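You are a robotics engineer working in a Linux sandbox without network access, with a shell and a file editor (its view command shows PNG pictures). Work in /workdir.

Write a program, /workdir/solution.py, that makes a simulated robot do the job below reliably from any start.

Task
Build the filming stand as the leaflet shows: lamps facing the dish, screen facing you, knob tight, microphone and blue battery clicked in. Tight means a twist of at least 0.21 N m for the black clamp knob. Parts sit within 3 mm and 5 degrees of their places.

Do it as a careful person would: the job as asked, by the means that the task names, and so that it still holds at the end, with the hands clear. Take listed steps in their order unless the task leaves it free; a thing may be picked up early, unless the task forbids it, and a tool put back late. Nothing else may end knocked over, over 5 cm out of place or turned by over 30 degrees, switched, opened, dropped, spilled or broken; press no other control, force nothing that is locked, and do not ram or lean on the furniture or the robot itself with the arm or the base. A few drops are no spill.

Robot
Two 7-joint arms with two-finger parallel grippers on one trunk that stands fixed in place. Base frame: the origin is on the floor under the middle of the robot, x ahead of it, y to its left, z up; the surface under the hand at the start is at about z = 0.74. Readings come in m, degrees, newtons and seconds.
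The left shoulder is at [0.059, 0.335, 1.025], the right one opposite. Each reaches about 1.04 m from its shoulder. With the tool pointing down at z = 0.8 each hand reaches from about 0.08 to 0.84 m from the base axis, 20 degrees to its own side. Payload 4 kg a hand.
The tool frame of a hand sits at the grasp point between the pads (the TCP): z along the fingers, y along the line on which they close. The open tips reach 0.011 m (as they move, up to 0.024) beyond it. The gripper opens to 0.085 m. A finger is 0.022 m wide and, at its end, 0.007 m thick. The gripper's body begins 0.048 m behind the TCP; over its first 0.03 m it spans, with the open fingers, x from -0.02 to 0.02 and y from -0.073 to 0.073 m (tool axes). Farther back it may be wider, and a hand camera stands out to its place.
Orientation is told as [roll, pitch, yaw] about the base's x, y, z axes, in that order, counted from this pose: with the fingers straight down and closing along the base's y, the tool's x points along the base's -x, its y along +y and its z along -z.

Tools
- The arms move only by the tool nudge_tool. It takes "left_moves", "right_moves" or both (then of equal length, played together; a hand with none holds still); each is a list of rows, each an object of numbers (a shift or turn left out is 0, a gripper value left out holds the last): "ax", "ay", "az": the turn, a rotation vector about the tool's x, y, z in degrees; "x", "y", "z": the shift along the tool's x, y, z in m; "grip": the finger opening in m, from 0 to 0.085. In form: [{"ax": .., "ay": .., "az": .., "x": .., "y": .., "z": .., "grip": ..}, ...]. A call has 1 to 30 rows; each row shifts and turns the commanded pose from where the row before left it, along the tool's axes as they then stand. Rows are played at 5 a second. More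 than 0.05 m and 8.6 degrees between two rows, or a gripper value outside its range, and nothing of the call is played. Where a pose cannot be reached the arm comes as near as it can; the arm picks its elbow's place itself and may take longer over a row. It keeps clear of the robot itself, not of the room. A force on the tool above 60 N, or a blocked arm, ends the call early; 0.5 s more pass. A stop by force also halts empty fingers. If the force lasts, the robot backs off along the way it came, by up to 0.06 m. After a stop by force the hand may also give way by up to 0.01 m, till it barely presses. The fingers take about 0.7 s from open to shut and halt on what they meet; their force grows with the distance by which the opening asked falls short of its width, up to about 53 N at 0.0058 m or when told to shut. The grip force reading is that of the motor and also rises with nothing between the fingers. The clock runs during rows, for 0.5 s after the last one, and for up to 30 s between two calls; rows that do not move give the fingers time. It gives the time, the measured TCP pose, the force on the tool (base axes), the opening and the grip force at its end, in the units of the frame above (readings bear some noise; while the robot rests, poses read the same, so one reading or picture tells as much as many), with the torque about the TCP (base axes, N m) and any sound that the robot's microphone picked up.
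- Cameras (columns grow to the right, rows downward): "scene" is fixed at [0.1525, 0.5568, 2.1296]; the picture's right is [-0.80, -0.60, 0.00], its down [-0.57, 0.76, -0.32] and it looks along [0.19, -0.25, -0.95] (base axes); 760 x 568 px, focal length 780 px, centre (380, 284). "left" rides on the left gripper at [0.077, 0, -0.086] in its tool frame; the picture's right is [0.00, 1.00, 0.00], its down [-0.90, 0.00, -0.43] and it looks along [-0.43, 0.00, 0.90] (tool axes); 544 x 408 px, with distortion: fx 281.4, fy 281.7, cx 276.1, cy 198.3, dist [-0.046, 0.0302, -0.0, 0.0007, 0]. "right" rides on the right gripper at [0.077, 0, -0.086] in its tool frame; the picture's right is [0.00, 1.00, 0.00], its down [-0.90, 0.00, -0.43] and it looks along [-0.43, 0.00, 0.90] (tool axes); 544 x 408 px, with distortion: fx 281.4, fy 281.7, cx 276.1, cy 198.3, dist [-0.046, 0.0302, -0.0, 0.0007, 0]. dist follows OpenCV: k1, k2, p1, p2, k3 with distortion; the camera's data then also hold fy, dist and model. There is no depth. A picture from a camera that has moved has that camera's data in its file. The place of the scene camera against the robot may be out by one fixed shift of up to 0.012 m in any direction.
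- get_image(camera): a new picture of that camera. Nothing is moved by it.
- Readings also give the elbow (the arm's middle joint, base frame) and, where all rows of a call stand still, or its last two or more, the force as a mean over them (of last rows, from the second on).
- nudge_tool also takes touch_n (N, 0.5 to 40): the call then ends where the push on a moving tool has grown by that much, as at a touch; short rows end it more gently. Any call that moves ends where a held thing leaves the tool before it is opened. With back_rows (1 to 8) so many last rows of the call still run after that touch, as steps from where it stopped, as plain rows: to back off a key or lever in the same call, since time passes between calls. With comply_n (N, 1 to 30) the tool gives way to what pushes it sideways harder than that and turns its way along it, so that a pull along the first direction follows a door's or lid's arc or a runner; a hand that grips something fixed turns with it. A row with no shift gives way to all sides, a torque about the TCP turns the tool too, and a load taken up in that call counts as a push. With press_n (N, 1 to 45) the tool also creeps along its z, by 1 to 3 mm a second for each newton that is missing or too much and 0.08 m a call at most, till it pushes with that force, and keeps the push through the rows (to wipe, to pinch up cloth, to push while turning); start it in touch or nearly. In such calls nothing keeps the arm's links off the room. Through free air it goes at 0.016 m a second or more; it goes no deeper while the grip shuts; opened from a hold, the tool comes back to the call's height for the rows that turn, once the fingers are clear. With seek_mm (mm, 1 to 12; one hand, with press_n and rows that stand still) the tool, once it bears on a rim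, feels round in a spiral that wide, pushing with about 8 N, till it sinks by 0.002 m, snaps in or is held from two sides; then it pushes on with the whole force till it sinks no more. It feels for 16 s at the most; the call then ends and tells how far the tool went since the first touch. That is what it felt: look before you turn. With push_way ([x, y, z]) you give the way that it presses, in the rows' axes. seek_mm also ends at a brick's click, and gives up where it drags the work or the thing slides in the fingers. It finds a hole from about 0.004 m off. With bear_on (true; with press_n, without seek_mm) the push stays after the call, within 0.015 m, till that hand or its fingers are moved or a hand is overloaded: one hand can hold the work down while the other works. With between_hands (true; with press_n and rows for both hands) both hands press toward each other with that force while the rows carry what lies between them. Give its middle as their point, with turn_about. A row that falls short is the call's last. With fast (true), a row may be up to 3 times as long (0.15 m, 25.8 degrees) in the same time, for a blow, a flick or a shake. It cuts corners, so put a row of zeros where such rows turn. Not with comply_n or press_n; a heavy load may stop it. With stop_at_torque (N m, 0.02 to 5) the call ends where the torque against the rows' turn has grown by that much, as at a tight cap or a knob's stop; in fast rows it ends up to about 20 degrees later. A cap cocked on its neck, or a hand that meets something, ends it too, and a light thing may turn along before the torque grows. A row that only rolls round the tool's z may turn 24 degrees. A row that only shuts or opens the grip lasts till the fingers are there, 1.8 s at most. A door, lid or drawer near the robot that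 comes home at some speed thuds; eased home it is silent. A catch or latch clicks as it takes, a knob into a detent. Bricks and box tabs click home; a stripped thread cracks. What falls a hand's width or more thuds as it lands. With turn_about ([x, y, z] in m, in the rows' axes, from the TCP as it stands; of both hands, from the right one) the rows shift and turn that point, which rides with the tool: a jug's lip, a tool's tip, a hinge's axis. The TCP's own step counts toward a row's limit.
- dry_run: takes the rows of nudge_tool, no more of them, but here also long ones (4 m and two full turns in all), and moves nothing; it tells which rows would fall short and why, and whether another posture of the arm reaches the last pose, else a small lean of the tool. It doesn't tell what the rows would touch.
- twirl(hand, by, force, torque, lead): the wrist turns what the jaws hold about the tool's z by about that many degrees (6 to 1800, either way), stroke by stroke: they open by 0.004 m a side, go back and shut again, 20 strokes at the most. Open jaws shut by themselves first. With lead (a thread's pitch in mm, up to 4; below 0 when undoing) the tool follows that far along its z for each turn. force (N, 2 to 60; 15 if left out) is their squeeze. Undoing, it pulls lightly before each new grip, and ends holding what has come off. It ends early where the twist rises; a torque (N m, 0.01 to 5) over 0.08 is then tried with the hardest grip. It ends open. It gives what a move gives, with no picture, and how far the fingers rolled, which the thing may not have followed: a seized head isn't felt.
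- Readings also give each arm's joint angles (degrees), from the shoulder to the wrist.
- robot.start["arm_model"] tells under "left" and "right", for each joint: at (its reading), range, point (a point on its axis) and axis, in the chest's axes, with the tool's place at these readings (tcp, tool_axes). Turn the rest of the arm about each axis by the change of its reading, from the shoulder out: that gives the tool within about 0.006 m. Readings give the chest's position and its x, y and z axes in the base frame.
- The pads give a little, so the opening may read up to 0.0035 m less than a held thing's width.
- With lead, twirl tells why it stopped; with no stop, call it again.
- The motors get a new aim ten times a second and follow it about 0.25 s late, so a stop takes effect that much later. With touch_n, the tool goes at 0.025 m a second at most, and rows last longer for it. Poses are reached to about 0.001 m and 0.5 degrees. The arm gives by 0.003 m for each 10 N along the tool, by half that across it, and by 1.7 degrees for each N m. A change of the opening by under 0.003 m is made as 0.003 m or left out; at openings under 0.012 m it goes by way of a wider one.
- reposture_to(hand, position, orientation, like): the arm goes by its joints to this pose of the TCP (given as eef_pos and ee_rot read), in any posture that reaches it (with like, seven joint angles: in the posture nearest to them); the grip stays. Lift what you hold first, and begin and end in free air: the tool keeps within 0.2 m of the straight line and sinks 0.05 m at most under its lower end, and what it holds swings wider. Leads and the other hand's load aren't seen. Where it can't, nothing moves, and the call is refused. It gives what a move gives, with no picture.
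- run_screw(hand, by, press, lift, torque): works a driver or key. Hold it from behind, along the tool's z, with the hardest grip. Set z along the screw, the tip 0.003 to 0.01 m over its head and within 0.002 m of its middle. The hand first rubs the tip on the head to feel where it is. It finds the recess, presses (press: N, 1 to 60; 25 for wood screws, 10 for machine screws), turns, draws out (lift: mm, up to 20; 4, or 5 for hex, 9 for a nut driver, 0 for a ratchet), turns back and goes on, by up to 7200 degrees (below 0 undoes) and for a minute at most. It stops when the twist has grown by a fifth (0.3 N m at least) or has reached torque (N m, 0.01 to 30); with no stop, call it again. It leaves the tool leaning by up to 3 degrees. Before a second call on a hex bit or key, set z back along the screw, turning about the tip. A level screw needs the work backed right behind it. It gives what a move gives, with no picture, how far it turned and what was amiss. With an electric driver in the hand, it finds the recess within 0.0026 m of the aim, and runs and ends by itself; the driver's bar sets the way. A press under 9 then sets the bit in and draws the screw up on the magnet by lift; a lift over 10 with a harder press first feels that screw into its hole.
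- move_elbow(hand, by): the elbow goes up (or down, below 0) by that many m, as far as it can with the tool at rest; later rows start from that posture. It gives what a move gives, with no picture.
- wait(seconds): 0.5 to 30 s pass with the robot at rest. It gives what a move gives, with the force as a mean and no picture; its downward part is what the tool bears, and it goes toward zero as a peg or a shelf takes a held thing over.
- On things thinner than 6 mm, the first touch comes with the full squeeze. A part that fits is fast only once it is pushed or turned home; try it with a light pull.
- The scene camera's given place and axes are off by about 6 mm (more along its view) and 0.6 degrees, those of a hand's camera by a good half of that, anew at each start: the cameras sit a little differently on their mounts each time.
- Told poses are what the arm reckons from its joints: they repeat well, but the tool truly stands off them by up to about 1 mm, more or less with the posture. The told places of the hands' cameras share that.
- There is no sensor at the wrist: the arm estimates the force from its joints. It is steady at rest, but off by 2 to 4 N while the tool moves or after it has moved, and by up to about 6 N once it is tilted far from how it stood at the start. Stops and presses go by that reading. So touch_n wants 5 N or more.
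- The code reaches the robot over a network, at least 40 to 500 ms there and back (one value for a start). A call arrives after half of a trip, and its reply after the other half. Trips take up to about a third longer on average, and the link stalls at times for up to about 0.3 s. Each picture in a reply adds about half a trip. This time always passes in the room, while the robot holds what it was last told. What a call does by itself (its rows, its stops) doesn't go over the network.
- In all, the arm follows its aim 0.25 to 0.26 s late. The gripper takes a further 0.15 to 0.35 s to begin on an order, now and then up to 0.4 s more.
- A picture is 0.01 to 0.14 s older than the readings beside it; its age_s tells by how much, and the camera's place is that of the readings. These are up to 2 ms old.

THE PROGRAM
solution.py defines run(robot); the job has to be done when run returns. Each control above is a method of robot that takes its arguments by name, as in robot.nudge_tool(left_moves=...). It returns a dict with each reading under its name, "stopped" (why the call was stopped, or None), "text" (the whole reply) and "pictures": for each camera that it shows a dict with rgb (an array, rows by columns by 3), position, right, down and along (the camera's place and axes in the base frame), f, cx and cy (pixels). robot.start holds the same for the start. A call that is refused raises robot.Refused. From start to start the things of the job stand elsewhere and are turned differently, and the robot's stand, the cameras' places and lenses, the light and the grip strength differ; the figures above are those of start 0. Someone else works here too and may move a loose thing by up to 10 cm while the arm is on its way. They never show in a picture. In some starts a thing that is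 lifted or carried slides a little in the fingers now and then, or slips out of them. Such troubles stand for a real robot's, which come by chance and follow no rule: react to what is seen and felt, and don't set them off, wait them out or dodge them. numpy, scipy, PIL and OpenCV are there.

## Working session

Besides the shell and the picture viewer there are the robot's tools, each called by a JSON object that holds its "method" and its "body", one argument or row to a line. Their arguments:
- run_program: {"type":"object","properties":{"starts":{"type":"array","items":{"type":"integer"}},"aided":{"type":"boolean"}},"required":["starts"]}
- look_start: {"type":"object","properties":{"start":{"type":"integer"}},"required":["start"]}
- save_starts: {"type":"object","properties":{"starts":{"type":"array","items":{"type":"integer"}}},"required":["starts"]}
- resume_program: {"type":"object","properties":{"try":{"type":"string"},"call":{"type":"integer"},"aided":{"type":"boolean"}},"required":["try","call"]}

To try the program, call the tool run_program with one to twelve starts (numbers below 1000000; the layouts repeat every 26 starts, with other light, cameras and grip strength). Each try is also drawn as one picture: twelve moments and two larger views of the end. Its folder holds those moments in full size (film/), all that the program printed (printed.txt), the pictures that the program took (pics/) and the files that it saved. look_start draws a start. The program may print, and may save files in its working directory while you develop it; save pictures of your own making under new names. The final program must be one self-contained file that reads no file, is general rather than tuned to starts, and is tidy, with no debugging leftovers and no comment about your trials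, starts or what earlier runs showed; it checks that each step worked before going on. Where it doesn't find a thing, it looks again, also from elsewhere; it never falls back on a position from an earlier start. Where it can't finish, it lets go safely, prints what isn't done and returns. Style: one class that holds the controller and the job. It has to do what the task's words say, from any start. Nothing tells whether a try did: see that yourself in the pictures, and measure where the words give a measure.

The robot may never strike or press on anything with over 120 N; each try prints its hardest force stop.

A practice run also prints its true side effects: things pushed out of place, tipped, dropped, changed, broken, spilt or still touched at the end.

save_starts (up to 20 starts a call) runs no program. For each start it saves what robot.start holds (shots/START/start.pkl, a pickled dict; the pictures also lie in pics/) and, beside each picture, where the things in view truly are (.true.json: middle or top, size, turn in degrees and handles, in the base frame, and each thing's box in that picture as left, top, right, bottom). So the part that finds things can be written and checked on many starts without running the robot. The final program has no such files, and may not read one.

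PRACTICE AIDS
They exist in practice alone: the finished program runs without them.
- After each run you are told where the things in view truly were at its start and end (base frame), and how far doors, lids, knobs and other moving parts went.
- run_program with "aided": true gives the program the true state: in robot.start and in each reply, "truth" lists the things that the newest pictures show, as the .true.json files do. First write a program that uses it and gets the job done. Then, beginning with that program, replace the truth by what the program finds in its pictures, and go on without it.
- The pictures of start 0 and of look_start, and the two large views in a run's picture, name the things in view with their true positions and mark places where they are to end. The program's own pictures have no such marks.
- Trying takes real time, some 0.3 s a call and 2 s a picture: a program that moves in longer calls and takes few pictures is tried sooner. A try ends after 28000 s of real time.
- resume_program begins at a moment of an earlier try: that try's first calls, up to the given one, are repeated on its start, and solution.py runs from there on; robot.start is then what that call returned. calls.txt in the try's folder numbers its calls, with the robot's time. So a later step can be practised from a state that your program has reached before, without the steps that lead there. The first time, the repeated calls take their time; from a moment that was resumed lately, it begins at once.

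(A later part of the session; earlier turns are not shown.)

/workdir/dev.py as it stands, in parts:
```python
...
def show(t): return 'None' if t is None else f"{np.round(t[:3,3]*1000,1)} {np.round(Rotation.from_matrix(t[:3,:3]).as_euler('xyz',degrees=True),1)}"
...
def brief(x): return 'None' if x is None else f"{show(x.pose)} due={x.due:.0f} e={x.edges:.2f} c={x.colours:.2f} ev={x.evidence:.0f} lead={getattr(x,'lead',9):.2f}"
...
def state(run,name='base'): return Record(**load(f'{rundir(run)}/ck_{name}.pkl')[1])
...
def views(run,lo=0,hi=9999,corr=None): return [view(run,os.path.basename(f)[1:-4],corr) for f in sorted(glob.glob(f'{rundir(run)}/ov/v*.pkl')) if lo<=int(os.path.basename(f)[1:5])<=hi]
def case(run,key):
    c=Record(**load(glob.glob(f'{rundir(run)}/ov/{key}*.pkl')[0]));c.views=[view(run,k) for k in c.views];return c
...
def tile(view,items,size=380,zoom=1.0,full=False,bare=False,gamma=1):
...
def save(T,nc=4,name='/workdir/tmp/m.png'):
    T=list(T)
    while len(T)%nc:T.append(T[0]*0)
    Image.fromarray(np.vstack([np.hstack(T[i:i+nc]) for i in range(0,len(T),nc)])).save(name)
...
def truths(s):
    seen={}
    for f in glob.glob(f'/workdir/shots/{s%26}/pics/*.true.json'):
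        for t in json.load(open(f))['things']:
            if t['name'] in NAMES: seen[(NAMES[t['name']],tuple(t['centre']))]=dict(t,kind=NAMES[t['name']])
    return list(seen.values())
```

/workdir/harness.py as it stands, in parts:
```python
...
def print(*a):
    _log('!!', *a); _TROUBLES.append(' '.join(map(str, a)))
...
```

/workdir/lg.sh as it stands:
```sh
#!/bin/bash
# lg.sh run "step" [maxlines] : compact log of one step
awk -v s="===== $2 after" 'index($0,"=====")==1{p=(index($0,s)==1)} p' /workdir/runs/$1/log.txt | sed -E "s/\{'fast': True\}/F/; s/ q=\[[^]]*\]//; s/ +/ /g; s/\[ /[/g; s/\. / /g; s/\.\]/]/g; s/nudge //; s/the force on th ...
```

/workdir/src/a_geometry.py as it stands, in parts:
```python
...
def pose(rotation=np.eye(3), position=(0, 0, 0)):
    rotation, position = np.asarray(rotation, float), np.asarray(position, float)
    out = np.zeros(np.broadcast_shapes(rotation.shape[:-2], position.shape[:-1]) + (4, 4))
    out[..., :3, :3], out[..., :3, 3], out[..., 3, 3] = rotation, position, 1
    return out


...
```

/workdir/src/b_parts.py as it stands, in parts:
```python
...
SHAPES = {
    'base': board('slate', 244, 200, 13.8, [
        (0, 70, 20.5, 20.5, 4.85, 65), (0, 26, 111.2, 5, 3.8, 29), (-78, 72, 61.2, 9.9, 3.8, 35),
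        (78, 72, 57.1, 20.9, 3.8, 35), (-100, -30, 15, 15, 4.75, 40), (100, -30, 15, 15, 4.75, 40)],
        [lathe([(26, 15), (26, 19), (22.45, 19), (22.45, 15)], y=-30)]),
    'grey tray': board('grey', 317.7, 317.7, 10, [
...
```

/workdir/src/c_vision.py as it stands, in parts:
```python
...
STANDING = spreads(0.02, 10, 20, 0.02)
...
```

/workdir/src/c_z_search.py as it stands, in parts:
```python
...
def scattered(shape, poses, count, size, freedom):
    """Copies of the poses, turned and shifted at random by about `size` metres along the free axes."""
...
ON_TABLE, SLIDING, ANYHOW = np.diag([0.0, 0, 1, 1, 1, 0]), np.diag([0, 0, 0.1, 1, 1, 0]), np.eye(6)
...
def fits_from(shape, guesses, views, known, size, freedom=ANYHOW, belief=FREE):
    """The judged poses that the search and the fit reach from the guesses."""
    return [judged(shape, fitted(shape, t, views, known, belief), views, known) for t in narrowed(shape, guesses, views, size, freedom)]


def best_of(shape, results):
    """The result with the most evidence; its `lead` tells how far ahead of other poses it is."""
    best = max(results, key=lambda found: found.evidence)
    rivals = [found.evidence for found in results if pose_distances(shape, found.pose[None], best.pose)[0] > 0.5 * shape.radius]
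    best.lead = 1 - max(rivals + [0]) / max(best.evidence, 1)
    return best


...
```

View /workdir/start0/pics/000_scene.png

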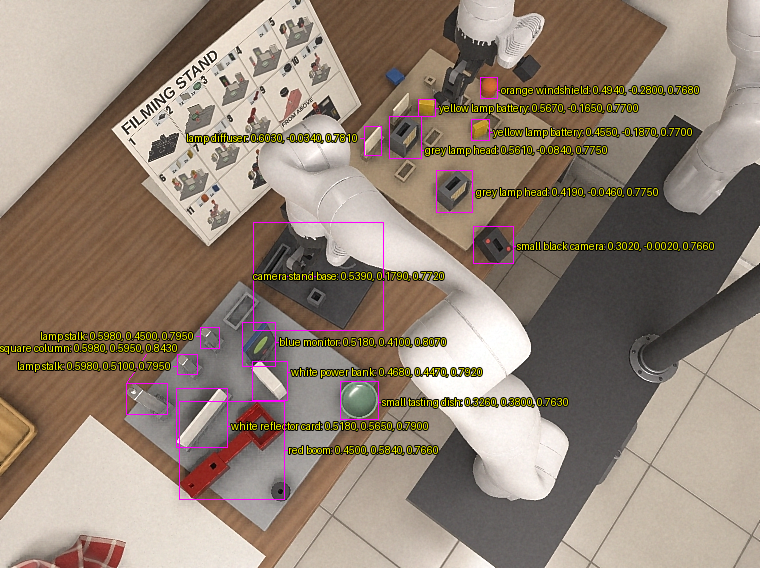

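View /workdir/runs/015_start30/film.png

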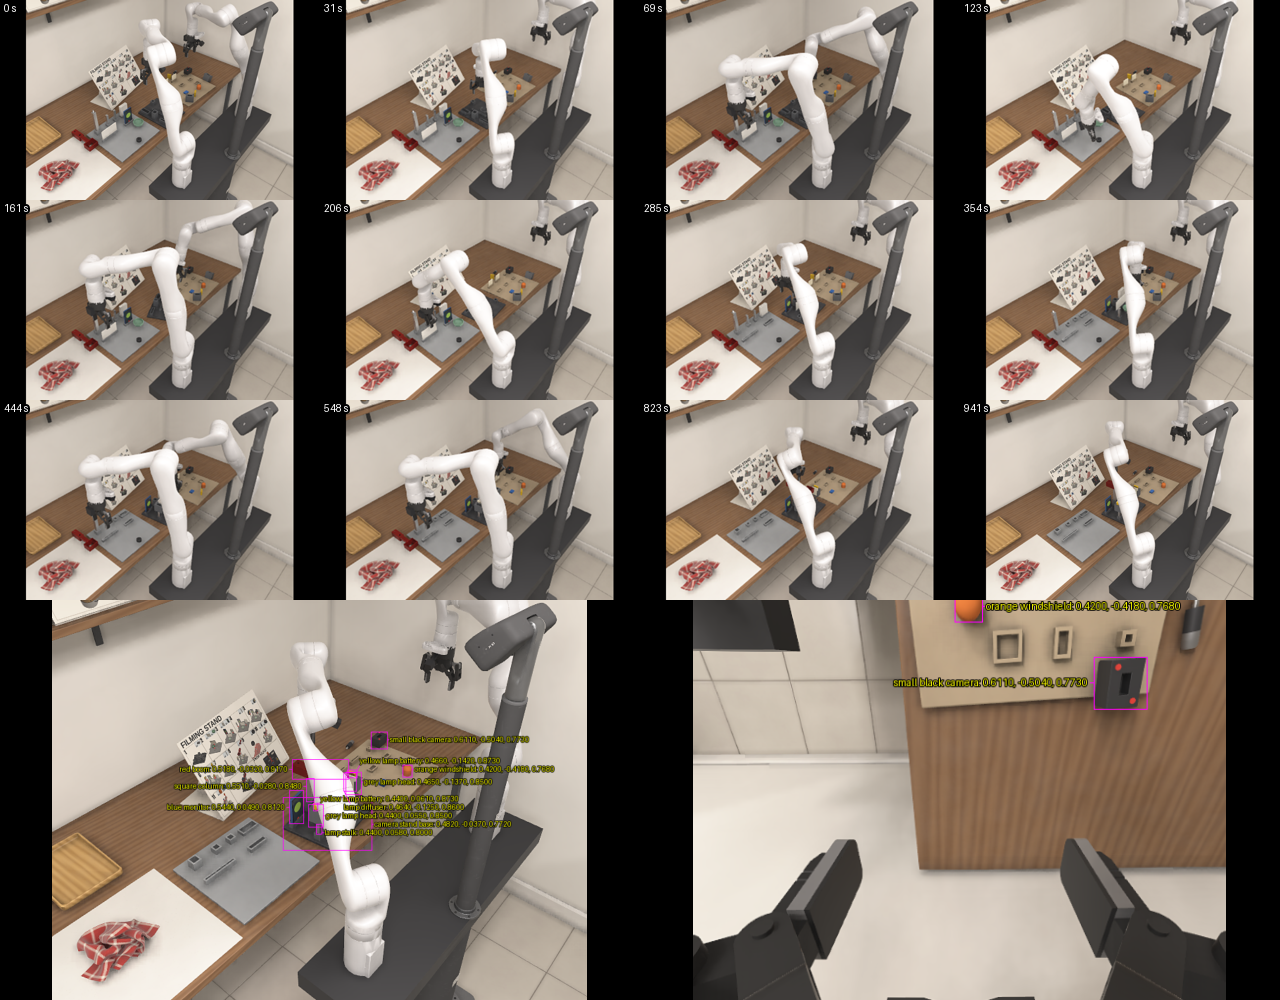

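```bash
cd /workdir && W=200 ./lg.sh 015_start30 knob 40; echo ......; W=200 ./lg.sh 015_start30 microphone 40
```

```text
===== knob after call 423 real=730
> plan_transfer knob@[407.4 279.8 749.8][0.5 0.9 1 ]
< plan_transfer cpu=0.3 plan(cost=1.4 left grasp([0 0 30.9][180 0 180] w=31 c=1.0) second=None)
> take left knob@[407.4 279.8 749.8][0.3 -1 -166.9] grasp([0 0 30.9][180 0 180] w=31 c=1.0)
 #424 l n=11 F p=[406.6 278.7 808.6] r=[0 -1 -167] F=[-1.6 0.6 0.8] w=84.8 
 ~ 0425_114_take_knob d=[0.2 0.1 0 ][0.1 0.7 0 ] due=315 e=0.70 c=0.76
 #426 l n=3 p=[407.2 279.4 811.5] r=[0 0 -167] F=[0.8 0.4 0.9] w=52.8 
 #427 l n=8 {t8} p=[407.8 280.6 780.1] r=[0 0 -167] F=[0.1 0.7 1.4] w=52.8 
 #428 l n=2 p=[407.8 280.6 780.5] r=[0 0 -167] F=[0.1 0.7 1.7] w=31.4 
#429 l n=4 p=[407.3 280.3 810.8] r=[0 0 -167] F=[0.9 -1 0.3] w=31.4 
> insert left knob [550.1 -28.7 933.6][0.3 0.9 -172.7]
 #430 l n=14 p=[535.1 -31.2 986 ] r=[0 1 -173] F=[0.5 0.2 0 ] w=31.4 
 ~ 0431_115_see_held_knob d=[0.4 0 0.2][0.1 0.5 0 ] due=376 e=0.66 c=0.85
 ~ 0431_116_see_stand_base d=[0.1 0.3 0 ][0 0 0.1] due=1168 e=0.51 c=0.84
 ~ 0431_117_see_stand_boom d=[0 0.5 0.1][0.3 0.1 0.1] due=1010 e=0.71 c=0.96
 #432 l n=2 p=[548.7 -29 986.4] r=[0 1 -173] F=[0.3 0 1.4] w=31.4 
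 #433 l n=3 {t8} p=[548.6 -28.8 976.8] r=[0 1 -172] F=[0.8 0.1 0.4] w=31.4 
 ~ 0434_118_see_held_knob d=[0.2 0 0.1][0 0.2 0 ] due=377 e=0.64 c=0.86
 ~ 0434_119_see_stand_base d=[0 0.4 0 ][0 0 0] due=1256 e=0.48 c=0.78
 ~ 0434_120_see_stand_boom d=[0 0.1 0.1][0.1 0.1 0 ] due=1099 e=0.79 c=0.94
 #435 l n=2 p=[548.1 -29.4 975.8] r=[0 0 -172] F=[-1.5 0.5 1.3] w=31.4 
 > press_in left knob [548.4 -28.7 964 ][180 0.5 7.3] [0.02 0 1 ] 0.0000
 #436 l n=4 {t6} p=[548.6 -28.6 972 ] r=[0 0 -172] F=[0.2 -1.2 -1.4] w=30.1 STOP stopped in row 4 (left hand): touch; the commanded pose now lies on the row's line, as far along as th 
 < press_in cpu=0.0 0.0080
< insert cpu=0.5 0.0080
> tighten left
 #437 twirl l n=0 {'by': 1800, 'force': 20, 'torque': 0.36, 'lead': 1.25} p=[550.2 -28.1 969.6] r=[0 1 -33] F=[0.5 -1.7 0.8] w=44.8 fingers rolled: 940.0|strokes: 6
 #438 twirl l n=0 {'by': 1800, 'force': 20, 'torque': 0.36, 'lead': 1.25} p=[550.1 -30 967.4] r=[0 1 -33] F=[0.4 0.3 1.3] w=44.8 fingers rolled: 720.0|strokes: 5
 #439 twirl l n=0 {'by': 1800, 'force': 20, 'torque': 0.36, 'lead': 1.25} p=[549.7 -29.9 966.6] r=[0 -1 34] F=[-1.2 0.7 0 ] w=44.8 STOP the twist at the wrist rose to the torque asked for fingers roll
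#440 l n=3 p=[549.6 -29.8 1006.7] r=[0 -1 33] F=[0.8 0.2 0.6] w=44.8 
> see_seated left knob@[548.8 -28.5 936.2][0.2 1.2 -172.5] knob
 #441 l n=2 p=[549.6 -29.7 1006.6] r=[0 -1 34] F=[-1 0.3 0.5] w=84.8 
 ~ 0442_121_see_stand_base d=[0.1 0.3 0 ][0 0 0.2] due=704 e=0.49 c=0.78
 ~ 0442_122_see_stand_boom d=[0.6 0.1 0 ][-1.3 0 0.7] due=1597 e=0.69 c=0.87
< see_seated cpu=0.2 0.0002
......
===== microphone after call 442 real=983
> plan_transfer microphone@[698 -405.4 748.9][-75.7 -88.4 177 ]
Traceback (most recent call last):
 File "solution.py", line 2466, in run
 try: b.run()
 ~~~~~^^
 File "solution.py", line 2352, in run
 self.build()
 ~~~~~~~~~~^^
 File "solution.py", line 2348, in build
 self.persist(step.name, functools.partial(self.fit_part, step), step.kind)
 ~~~~~~~~~~~~^^^^^^^^^^^^^^^^^^^^^^^^^^^^^^^^^^^^^^^^^^^^^^^^^^^^^^^^^^^^^^
 File "solution.py", line 2459, in _persist2
 out = _persist(self, name, *a, **k)
 File "solution.py", line 2338, in persist
 return action()
 File "solution.py", line 2304, in fit_part
 part, plan = self.plan_step(step)
 ~~~~~~~~~~~~~~^^^^^^
 File "solution.py", line 2144, in plan_step
 plans = sorted(((planner(part), part) for part in seen), key=lambda item: item[0].cost if item[0] else np.inf)
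 File "solution.py", line 2144, in <genexpr>
 plans = sorted(((planner(part), part) for part in seen), key=lambda item: item[0].cost if item[0] else np.inf)
 ~~~~~~~^^^^^^
 File "solution.py", line 2422, in g
 try: out = f(self, *a, **k)
 ~^^^^^^^^^^^^^^^
 File "solution.py", line 1928, in plan_transfer
 passing = self.plan_passing(part, grasps, starts, goals, picks, places, obstacles) or False
 ~~~~~~~~~~~~~~~~~^^^^^^^^^^^^^^^^^^^^^^^^^^^^^^^^^^^^^^^^^^^^^^^^^^^^^^^
 File "solution.py", line 2421, in g
 _log(f'> {name}', *map(_brief, a)); _DEPTH[0] += 1; t = time.process_time()
 ~~~~^^^^^^^^^^^^^^^^^^^^^^^^^^^^^^
 File "solution.py", line 2412, in _brief
 if hasattr(x, 'edgewise'): return f'grasp({_show(x.pose)} w={x.width*1000:.0f} c={x.cost:.1f})'
 ~~~~~^^^^^^^^
 File "solution.py", line 2381, in _show
 def _show(t): return 'None' if t is None else f"{np.round(t[:3,3]*1000,1)}{np.round(Rotation.from_matrix(t[:3,:3]).as_euler('xyz',degrees=True),1)}"
 ~~~~~~~~~~~~~~~~~~~~^^^^^^^^^^
 File "scipy/spatial/transform/_rotation.pyx", line 1128, in scipy.spatial.transform._rotation.Rotation.from_matrix
```

```bash
cd /workdir && cat > tmp/a1.py <<'E'
from dev import *
st=state('015_start30','left_lamp'); vs=views('015_start30',205,260,st.corrections)
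tr=st.furniture['beige tray']; print(show(tr.pose))
g=scattered(tr.shape,tr.pose[None],2000,0.03,np.diag([0,0,.6,1,1,0]))
print(brief(best_of(tr.shape,fits_from(tr.shape,g,vs[:6],[],0.01,ON_TABLE,STANDING))))
for s in range(26):
    T=truths(s); b=[t for t in T if t['kind']=='base']
    c=[t for t in T if t['kind']=='column']; d=[t for t in T if t['kind']=='diffuser']
    print(s,[ (t['centre'][:2],t.get('turn')) for t in b[:1]], [t['centre'][:2] for t in c[:1]], [t['centre'][:2] for t in d[:1]])
E
python tmp/a1.py; grep -E '^=====|^ *!!' runs/015_start31/log.txt | cut -c1-150 | tail -12
```

```text
[ 523.6 -338.6  739.9] [  0.   -0.1 -93.2]
[ 504.1 -369.6  739.9] [ -0.   -0.1 -86.3] due=7230 e=0.65 c=0.81 ev=2370 lead=1.00
0 [([0.539, 0.179], None)] [[0.598, 0.595]] [[0.603, -0.034]]
1 [([0.433, 0.077], None)] [[0.601, 0.493]] [[0.593, -0.13]]
2 [([0.534, 0.136], None)] [[0.598, 0.545]] [[0.593, -0.08]]
3 [([0.668, 0.08], None)] [[0.748, 0.495]] [[0.734, -0.134]]
4 [([0.472, 0.0], None)] [[0.648, 0.395]] [[0.639, -0.245]]
5 [([0.572, 0.072], None)] [[0.648, 0.495]] [[0.636, -0.134]]
6 [([0.682, 0.036], None)] [[0.748, 0.445]] [[0.739, -0.182]]
7 [([0.647, 0.043], None)] [[0.748, 0.445]] [[0.735, -0.195]]
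8 [([0.567, -0.02], None)] [[0.69, 0.394]] [[0.693, -0.23]]
9 [([0.699, 0.078], None)] [[0.793, 0.473]] [[0.784, -0.134]]
10 [([0.505, -0.007], None)] [[0.648, 0.395]] [[0.655, -0.243]]
11 [([0.536, 0.081], None)] [[0.598, 0.495]] [[0.593, -0.143]]
12 [([0.55, 0.032], None)] [[0.648, 0.445]] [[0.643, -0.18]]
13 [([0.595, 0.062], None)] [[0.745, 0.485]] [[0.743, -0.13]]
14 [([0.592, 0.133], None)] [[0.686, 0.542]] [[0.693, -0.08]]
15 [([0.499, 0.091], None)] [[0.653, 0.484]] [[0.636, -0.124]]
16 [([0.477, 0.117], None)] [[0.59, 0.513]] [[0.593, -0.08]]
17 [([0.589, 0.043], None)] [[0.698, 0.445]] [[0.69, -0.194]]
18 [([0.618, 0.032], None)] [[0.698, 0.445]] [[0.693, -0.18]]
19 [([0.562, 0.094], None)] [[0.698, 0.494]] [[0.693, -0.13]]
20 [([0.58, 0.133], None)] [[0.698, 0.545]] [[0.702, -0.078]]
21 [([0.512, 0.024], None)] [[0.648, 0.445]] [[0.643, -0.18]]
22 [([0.474, 0.074], None)] [[0.598, 0.495]] [[0.593, -0.13]]
23 [([0.668, -0.02], None)] [[0.745, 0.389]] [[0.745, -0.224]]
24 [([0.584, 0.131], None)] [[0.698, 0.545]] [[0.696, -0.075]]
25 [([0.618, 0.08], None)] [[0.695, 0.492]] [[0.69, -0.132]]
===== reflector card after call 80 t=138 real=124
===== dish after call 97 t=166 real=148
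===== monitor after call 113 t=189 real=168
===== power bank after call 130 t=213 real=189
===== left stalk after call 148 t=256 real=237
===== right stalk after call 165 t=281 real=260
===== left lamp after call 183 t=310 real=287
===== right lamp after call 200 t=337 real=320
===== left diffuser after call 219 t=369 real=360
!! left diffuser: the diffuser does not go into its seat
===== right diffuser after call 289 t=520 real=560
===== left lamp battery after call 309 t=553 real=592
```

```bash
cd /workdir && W=150 ./lg.sh 015_start31 'left diffuser' 75
```

```text
===== left diffuser after call 219 real=360
> plan_transfer diffuser@[637.3 -135.6 750.6][-1.7 2.1 91.3]
< plan_transfer cpu=0.5 plan(cost=1.8 left grasp([18.8 0 77.6][180 -15 180] w=4 c=0.9) second=None)
> plan_transfer diffuser@[636.9 -219.5 748.4][0.9 -4.5 91.6]
< plan_transfer cpu=0.1 plan(cost=1.8 right grasp([15 0 75.9][180 0 0] w=4 c=0.8) second=None)
> take left diffuser@[637.3 -135.6 750.6][-1.7 2.1 91.3] grasp([18.8 0 77.6][180 -15 180] w=4 c=0.9)
 #220 r n=11 F p=[411.2 -453.9 1068.7] r=[0 0 -90] F=[0.6 1.4 2.6] w=85.3 
 #221 l n=14 F p=[633.8 -113.9 856.7] r=[-2 17 91] F=[0.3 0.6 -1.5] w=85.3 
 ~ 0222_056_take_diffuser d=[0.3 0.4 0 ][0 0.1 0.4] due=101 e=0.62 c=0.90
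 #223 l n=3 p=[635 -113.3 857.6] r=[-2 17 91] F=[0.7 0.8 -1.2] w=25.5 
 #224 l n=8 {t8} p=[635.1 -113.9 827.7] r=[-2 17 92] F=[-1.1 0.7 0.7] w=25.5 
 #225 l n=2 p=[635.1 -113.9 827.7] r=[-1 17 92] F=[0.3 -1.5 0.3] w=4.0 
#226 l n=4 p=[635.2 -114 858.1] r=[-1 17 92] F=[0.4 0.6 0.8] w=4.0 
> insert left left diffuser [499 165.6 829.5][0.1 0 178.8]
 #227 l n=18 p=[479.6 165.3 967.7] r=[0 15 179] F=[-1.6 -1.4 0.6] w=4.0 
 ~ 0228_057_see_held_diffuser d=[-1.6 0.1 0.3][0 1 0.2] due=110 e=0.62 c=0.78
 ~ 0228_058_see_stand_base d=[0.3 0.3 0 ][0 0 0.1] due=1430 e=0.65 c=0.90
 ~ 0228_059_see_stand_head d=[0.3 0.6 0 ][0.2 0.1 0.2] due=301 e=0.62 c=0.88
 #229 l n=2 p=[479.8 164.6 967.8] r=[0 14 179] F=[-1.3 0.8 -2 ] w=4.0 
 #230 l n=3 {t8} p=[481.3 165.4 957.4] r=[0 14 179] F=[-1.6 0.1 0.4] w=4.0 
 ~ 0231_060_see_held_diffuser d=[0.2 0.1 0.2][0 0.1 0.1] due=110 e=0.58 c=0.78
 ~ 0231_061_see_stand_base d=[0.2 0 0 ][0 0 0] due=1485 e=0.69 c=0.91
 ~ 0231_062_see_stand_head d=[0 0.6 0 ][0.5 0 0.1] due=311 e=0.66 c=0.90
 #232 l n=2 p=[479.9 165.4 956.2] r=[0 14 179] F=[-1.5 0.8 0.1] w=4.0 
 > press_in left left diffuser [480 165 907.3][179.5 -13.9 0.4] [0 0.01 1 ] 0.0000
 #233 l n=13 {t6} p=[480 164.6 951.9] r=[0 14 179] F=[-1 0.2 0.4] w=4.0 STOP stopped in row 4 (left hand): touch; the commanded pose now lies on the r
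 #234 l n=1 {'press_n': 10, 'seek_mm': 3, 'push_way': [0.23, 0.0, 0.97]} p=[480.6 162.4 950.2] r=[1 14 178] F=[-5 0.2 7.3] w=4.0 the left tool went si
 #235 l n=12 {t10} p=[480.6 162.2 950.2] r=[0 14 179] F=[-1.1 0.3 0.4] w=4.0 STOP stopped in row 3 (left hand): touch; the commanded pose now lies on 
 < press_in cpu=0.0 0.0429
 #236 l n=3 p=[480.9 163.2 969.7] r=[0 14 179] F=[-2.4 0 -2.7] w=4.0 
 #237 l n=7 p=[479.7 165.1 967.3] r=[0 14 179] F=[-1.4 -2.1 0.9] w=4.0 
 ~ 0238_063_see_held_diffuser d=[0.5 0 0.3][0 0.5 0.1] due=111 e=0.58 c=0.75
 ~ 0238_064_see_stand_base d=[0.2 0 0 ][0 0 0] due=1443 e=0.66 c=0.90
 ~ 0238_065_see_stand_head d=[0.1 -1.2 0 ][-1.3 -1.1 0.2] due=367 e=0.65 c=0.84
 #239 l n=2 p=[477.4 167.5 967.3] r=[2 14 -180] F=[-1.1 0.5 0.8] w=4.0 
 #240 l n=3 {t8} p=[478 167.6 956.9] r=[2 15 180] F=[-1 0.1 0.7] w=4.0 
 ~ 0241_066_see_held_diffuser d=[0.4 0.1 0.3][0 0.4 0.2] due=111 e=0.67 c=0.75
 ~ 0241_067_see_stand_base d=[0.2 0.4 0 ][0 0 0.1] due=1502 e=0.62 c=0.93
 ~ 0241_068_see_stand_head d=[0.1 0.4 0 ][0.4 0.1 0.1] due=305 e=0.63 c=0.93
 #242 l n=2 p=[478.3 167.6 956.3] r=[2 14 180] F=[0.1 0.8 -1.2] w=4.0 
 > press_in left left diffuser [478.5 166.4 907 ][177.8 -14 0.1] [0.02 0.04 1 ] 0.0000
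 #243 l n=13 {t6} p=[478.7 166.6 950.7] r=[2 14 180] F=[-1.3 0.6 -1.4] w=4.0 STOP stopped in row 4 (left hand): touch; the commanded pose now lies on 
 #244 l n=1 {'press_n': 10, 'seek_mm': 3, 'push_way': [0.23, 0.0, 0.97]} p=[478.2 167.5 949.3] r=[3 14 -178] F=[-2.2 -2.1 8.8] w=4.0 the left tool wen
 #245 l n=12 {t10} p=[479.7 165.6 949.5] r=[3 14 -179] F=[-1.6 0.2 1 ] w=4.0 STOP stopped in row 3 (left hand): touch; the commanded pose now lies on 
 < press_in cpu=0.0 0.0425
 #246 l n=3 p=[479.6 166 968.7] r=[3 14 -179] F=[-1.1 1.4 -4 ] w=4.0 
 #247 l n=7 p=[478.9 166.9 967.5] r=[2 14 -180] F=[-1.3 1.8 0.1] w=4.0 
 ~ 0248_069_see_held_diffuser d=[0.3 0 0.3][0 0.3 0.1] due=112 e=0.67 c=0.74
 ~ 0248_070_see_stand_base d=[0.5 0.4 0 ][0 0 0] due=1430 e=0.67 c=0.90
 ~ 0248_071_see_stand_head d=[0.2 0.3 0 ][0.1 0 0.5] due=365 e=0.60 c=0.86
 #249 l n=2 p=[477.5 168.4 967.6] r=[2 14 180] F=[0.6 0.2 -1.3] w=4.0 
 #250 l n=3 {t8} p=[478.1 167.7 957 ] r=[2 14 179] F=[0.7 0.1 1.4] w=4.0 
 ~ 0251_072_see_held_diffuser d=[0.7 0.1 0.4][0.1 0.6 0 ] due=118 e=0.71 c=0.73
 ~ 0251_073_see_stand_base d=[0.3 0.2 0 ][0 0 0] due=1507 e=0.65 c=0.92
 ~ 0251_074_see_stand_head d=[0.2 0.5 0 ][0.4 0.1 0.3] due=343 e=0.62 c=0.88
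 #252 l n=2 p=[477.6 167.7 955.1] r=[2 13 180] F=[0.6 0.4 0.3] w=4.0 
 > press_in left left diffuser [478.5 166.4 906.7][177.5 -13.1 0.2] [0.02 0.04 1 ] 0.0000
 #253 l n=13 {t6} p=[477.7 167.2 951 ] r=[3 13 180] F=[-2.4 0.7 0.7] w=4.0 STOP stopped in row 4 (left hand): touch; the commanded pose now lies on th
 #254 l n=1 {'press_n': 10, 'seek_mm': 3, 'push_way': [0.21, 0.01, 0.98]} p=[477.1 169 948.4] r=[3 13 179] F=[-3.6 -2.3 8.3] w=4.0 the left tool went 
 #255 l n=11 {t10} p=[478.5 167.7 949.1] r=[3 13 -180] F=[-2.3 0 2.8] w=4.0 STOP stopped in row 3 (left hand): touch; the commanded pose now lies on t
 < press_in cpu=0.0 0.0424
 #256 l n=3 p=[477.6 167.5 967.7] r=[3 13 180] F=[0.3 -1 -1.2] w=4.0 
!! left diffuser: the diffuser does not go into its seat
> free_hand left
 #257 l n=2 p=[477.9 167.6 978.1] r=[3 13 -180] F=[0.5 0.1 -2.4] w=4.0 
 > put_down left [466.7 -177.2 749.8][0 0 88.6]
 #258 l n=18 p=[466.9 -158.2 856.5] r=[0 12 89] F=[0.5 0.6 0.5] w=4.0 
 #259 l n=11 {t6} p=[467.2 -158.1 832 ] r=[0 12 89] F=[0.3 0.4 0 ] w=4.0 STOP stopped in row 9 (left hand): touch; the commanded pose now lies on the 
 #260 l n=2 p=[467.1 -158.1 832 ] r=[0 12 89] F=[0.4 0.1 0.7] w=26.0 
 #261 l n=4 p=[467 -158.8 882.4] r=[0 12 89] F=[-1.7 0.1 -2.2] w=26.0 
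> free_hand right
> find_again diffuser@[466.7 -177 755 ][0.1 0.2 88.6]
 #262 l n=16 F p=[410 608 1068.8] r=[0 0 90] F=[0.2 0.6 -1.8] w=26.0 
 #263 r n=7 F p=[466.9 -147.4 965 ] r=[0 -10 -90] F=[0.3 0.6 1.8] w=85.3 
 #265 r n=4 F p=[413.4 -161.8 959.9] r=[12 -10 -75] F=[0.2 0.4 0.7] w=85.3 
```

```bash
cd /workdir && grep -E '#23[4]|#244|#254' runs/015_start31/log.txt | sed -E 's/.*q=\[[^]]*\]//' ; W=150 ./lg.sh 015_start31 'left diffuser' 140 | tail -45 | grep -v see_stand_base | cut -c1-130; cat > tmp/a2.py <<'E'
from dev import *
T=[]
for k in ('0231_060','0241_066'):
    c=case('015_start31',k); v=c.views[0]
    heads=[kn for kn in c.known if kn[0] is SHAPES['head']]
    h=min(heads,key=lambda kn:np.linalg.norm(kn[1][:3,3]-c.pose[:3,3]))
    T+= [tile(v,[h,(c.shape,c.pose)],size=420,zoom=0.8),tile(v,[h],size=420,zoom=0.8,bare=True)]
save(T,2)
E
python tmp/a2.py
```

```text
  the left tool went since the first touch: [0.0015, -0.0017, -0.0008]
  the left tool went since the first touch: [0.0002, 0.0009, -0.0012]
  the left tool went since the first touch: [-0.0009, 0.0018, -0.0021]
 #261 l n=4 p=[467 -158.8 882.4] r=[0 12 89] F=[-1.7 0.1 -2.2] w=26.0 
> free_hand right
> find_again diffuser@[466.7 -177 755 ][0.1 0.2 88.6]
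 #262 l n=16 F p=[410 608 1068.8] r=[0 0 90] F=[0.2 0.6 -1.8] w=26.0 
 #263 r n=7 F p=[466.9 -147.4 965 ] r=[0 -10 -90] F=[0.3 0.6 1.8] w=85.3 
 #265 r n=4 F p=[413.4 -161.8 959.9] r=[12 -10 -75] F=[0.2 0.4 0.7] w=85.3 
 #267 r n=4 F p=[443.7 -272.5 944.9] r=[12 20 -75] F=[-1 0.7 0.9] w=85.3 
 #269 r n=4 F p=[503.1 -310.5 920.2] r=[0 35 -75] F=[-1.1 0.6 0.3] w=85.3 
 > find_in diffuser@None [4] [0.33 0.38] [0.67 0.02]
 < find_in cpu=0.5 found([466.4 -169.4 749.5][0.1 0 89.1] due=815 e=0.63 c=0.81 lead=0.70)
> plan_transfer diffuser@[466.4 -169.4 749.5][0.1 0 89.1]
< plan_transfer cpu=0.2 plan(cost=1.3 left grasp([10 0 75.9][180 0 180] w=4 c=0.8) second=None)
> plan_transfer diffuser@[636.9 -219.5 748.4][0.9 -4.5 91.6]
< plan_transfer cpu=0.1 plan(cost=1.9 right grasp([0.1 0 77.9][180 15 0] w=4 c=1.0) second=None)
> take left diffuser@[466.4 -169.4 749.5][0.1 0 89.1] grasp([10 0 75.9][180 0 180] w=4 c=0.8)
 #271 r n=6 F p=[410.1 -452.5 1071 ] r=[0 0 -90] F=[0 0.8 0.1] w=85.3 
 #272 l n=2 p=[410.3 607.7 1068.9] r=[0 0 90] F=[0.7 0.3 0.3] w=85.3 
 #273 l n=16 F p=[471.5 -159.6 855.8] r=[0 0 89] F=[0.8 0.7 0.9] w=85.3 
 ~ 0274_075_take_diffuser d=[0.5 0.3 0 ][0.3 0.2 0.3] due=130 e=0.67 c=0.79
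 #275 l n=3 p=[465.7 -159 855.5] r=[0 0 89] F=[0.9 0.2 0.5] w=26.0 
 #276 l n=8 {t8} p=[466.8 -157.8 824.8] r=[0 0 89] F=[0.7 -1 0.1] w=26.0 
 #277 l n=2 p=[466.7 -157.8 825 ] r=[0 0 89] F=[0.8 -1.1 0.4] w=4.0 
#278 l n=4 p=[466.4 -158.7 855.4] r=[0 0 89] F=[0.7 0.7 -1.8] w=4.0 
> insert left left diffuser [498.3 162.6 830 ][2.4 1 178.6]
 #279 l n=19 p=[486.9 166.5 966 ] r=[2 1 178] F=[-1.1 -1.1 -1.6] w=4.0 
 ~ 0280_076_see_held_diffuser d=[0.1 0.1 0 ][0 0.1 0 ] due=138 e=0.67 c=0.78
 ~ 0280_078_see_stand_head d=[0.4 0.2 0 ][0.1 0.5 0.5] due=439 e=0.63 c=0.90
 #281 l n=2 p=[486.4 168 966.2] r=[2 1 179] F=[0.7 0.2 0.4] w=4.0 
 #282 l n=3 {t8} p=[486.5 167.6 955.2] r=[2 1 179] F=[0.3 -1 0.3] w=4.0 
 ~ 0283_079_see_held_diffuser d=[0 0 0.1][0 0 0] due=138 e=0.71 c=0.82
 ~ 0283_081_see_stand_head d=[0.1 0.1 0 ][0.1 0.1 0 ] due=491 e=0.60 c=0.93
 #284 l n=2 p=[487.5 168.5 954.3] r=[2 0 179] F=[0.4 0.9 0.3] w=4.0 
 > press_in left left diffuser [487.1 166.3 905.5][177.6 0.3 0.9] [0.01 0.04 1 ] 0.0000
 #285 l n=13 {t6} p=[487.4 166.8 904.1] r=[2 0 179] F=[-1.3 0.3 2.2] w=4.0 
 < press_in cpu=0.0 0.0014
< insert cpu=0.5 0.0014
#286 l n=2 p=[487.3 166.7 904 ] r=[2 0 179] F=[-1.6 0.4 0.4] w=26.0 
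#287 l n=3 p=[487.5 166.8 943.9] r=[2 0 179] F=[-1.2 1 -1.5] w=26.0 
> see_seated left diffuser@[498.1 163.5 828.5][2.3 0.1 179.3] left diffuser
 #288 l n=2 p=[487.6 166.9 943.7] r=[2 0 179] F=[-1.2 1 -1.4] w=85.3 
 ~ 0289_083_see_stand_head d=[0.2 0.2 0 ][0.3 0.1 0.1] due=519 e=0.64 c=0.92
< see_seated cpu=0.2 0.0001
```

View /workdir/tmp/m.png

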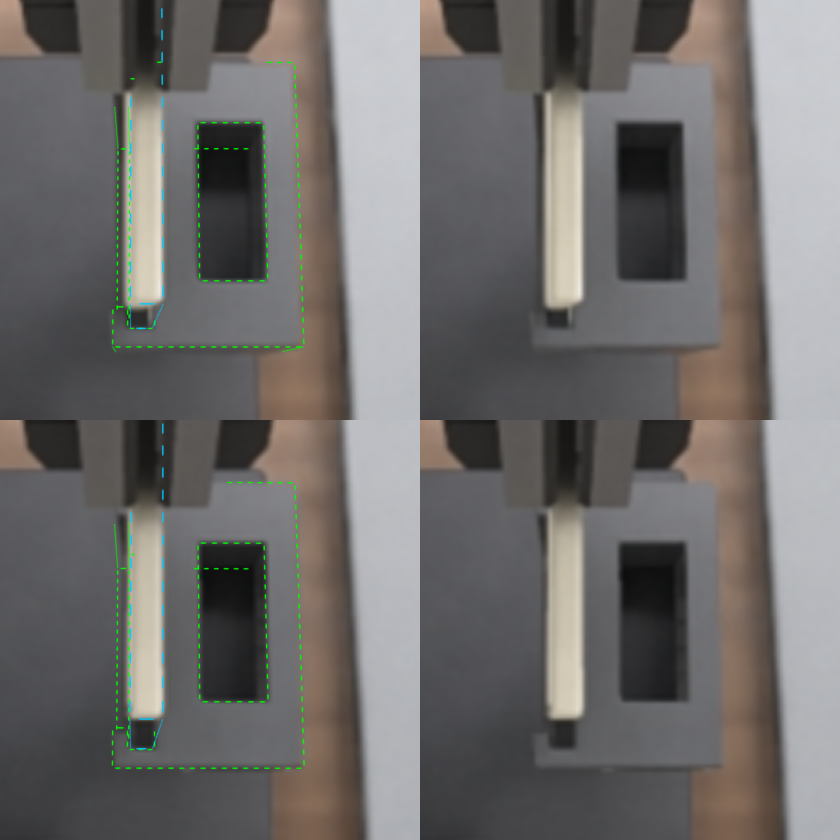

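```bash
cd /workdir && W=150 ./lg.sh 015_start26 dish 16; cat > tmp/a2.py <<'E'
from dev import *
f=sorted(glob.glob('runs/015_start26/ov/*see_held_dish.pkl'))[0]
c=case('015_start26',os.path.basename(f)[:8]); v=c.views[0]
save([tile(v,[(c.shape,c.pose)]+c.known,full=True)],1)
E
python tmp/a2.py; grep -m3 -E 'seek_mm' runs/015_start31/calls.txt | cut -c1-400
```

```text
===== dish after call 84 real=160
> plan_transfer dish@[326.1 381.3 749.6][0.3 0.1 -11.1]
< plan_transfer cpu=0.6 plan(cost=1.4 left grasp([2.3 0 27.7][180 15 0] w=66 c=0.9) second=None)
> take left dish@[326.1 381.3 749.6][0.3 0.1 -7.2] grasp([2.3 0 27.7][180 15 0] w=66 c=0.9)
 #85 l n=9 F p=[328.7 381.8 807.1] r=[0 -15 173] F=[-2.2 -2.5 0.4] w=85.3 
 ~ 0086_007_take_dish d=[0.1 0.7 0.2][0.1 0.1 0.2] due=725 e=0.71 c=0.80
 #87 l n=3 p=[329.2 380.2 807.3] r=[0 -15 173] F=[-2 -2.1 0.4] w=85.3 
 #88 l n=8 {t8} p=[328.5 379.9 777.8] r=[0 -15 173] F=[-2.1 -2.1 0.7] w=85.3 
 #89 l n=2 p=[328.6 380.2 778.4] r=[0 -15 173] F=[-1.8 -2.5 3.9] w=64.5 
#90 l n=4 p=[328.7 380.6 807.9] r=[0 -15 173] F=[-2 -2.5 0.1] w=64.5 
> insert left dish [509.5 177.4 755 ][0 0.1 5.3]
 #91 l n=9 p=[467.8 173.5 801.8] r=[0 -15 -175] F=[-1.3 -1.4 0.3] w=64.5 
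 ~ 0092_008_see_held_dish d=[0.3 0.2 0.6][0.5 0.1 0 ] due=798 e=0.68 c=0.82
 ~ 0092_009_see_stand_base d=[0.2 0.5 0 ][0 0 0.1] due=1557 e=0.60 c=0.91
 #93 l n=4 p=[512.5 178 802.4] r=[0 -15 -175] F=[0.4 -2.2 0.2] w=64.5 
 #94 l n=3 {t8} p=[512.4 177.4 792.2] r=[-1 -15 -174] F=[-1.4 -2.9 0.3] w=64.5 
```

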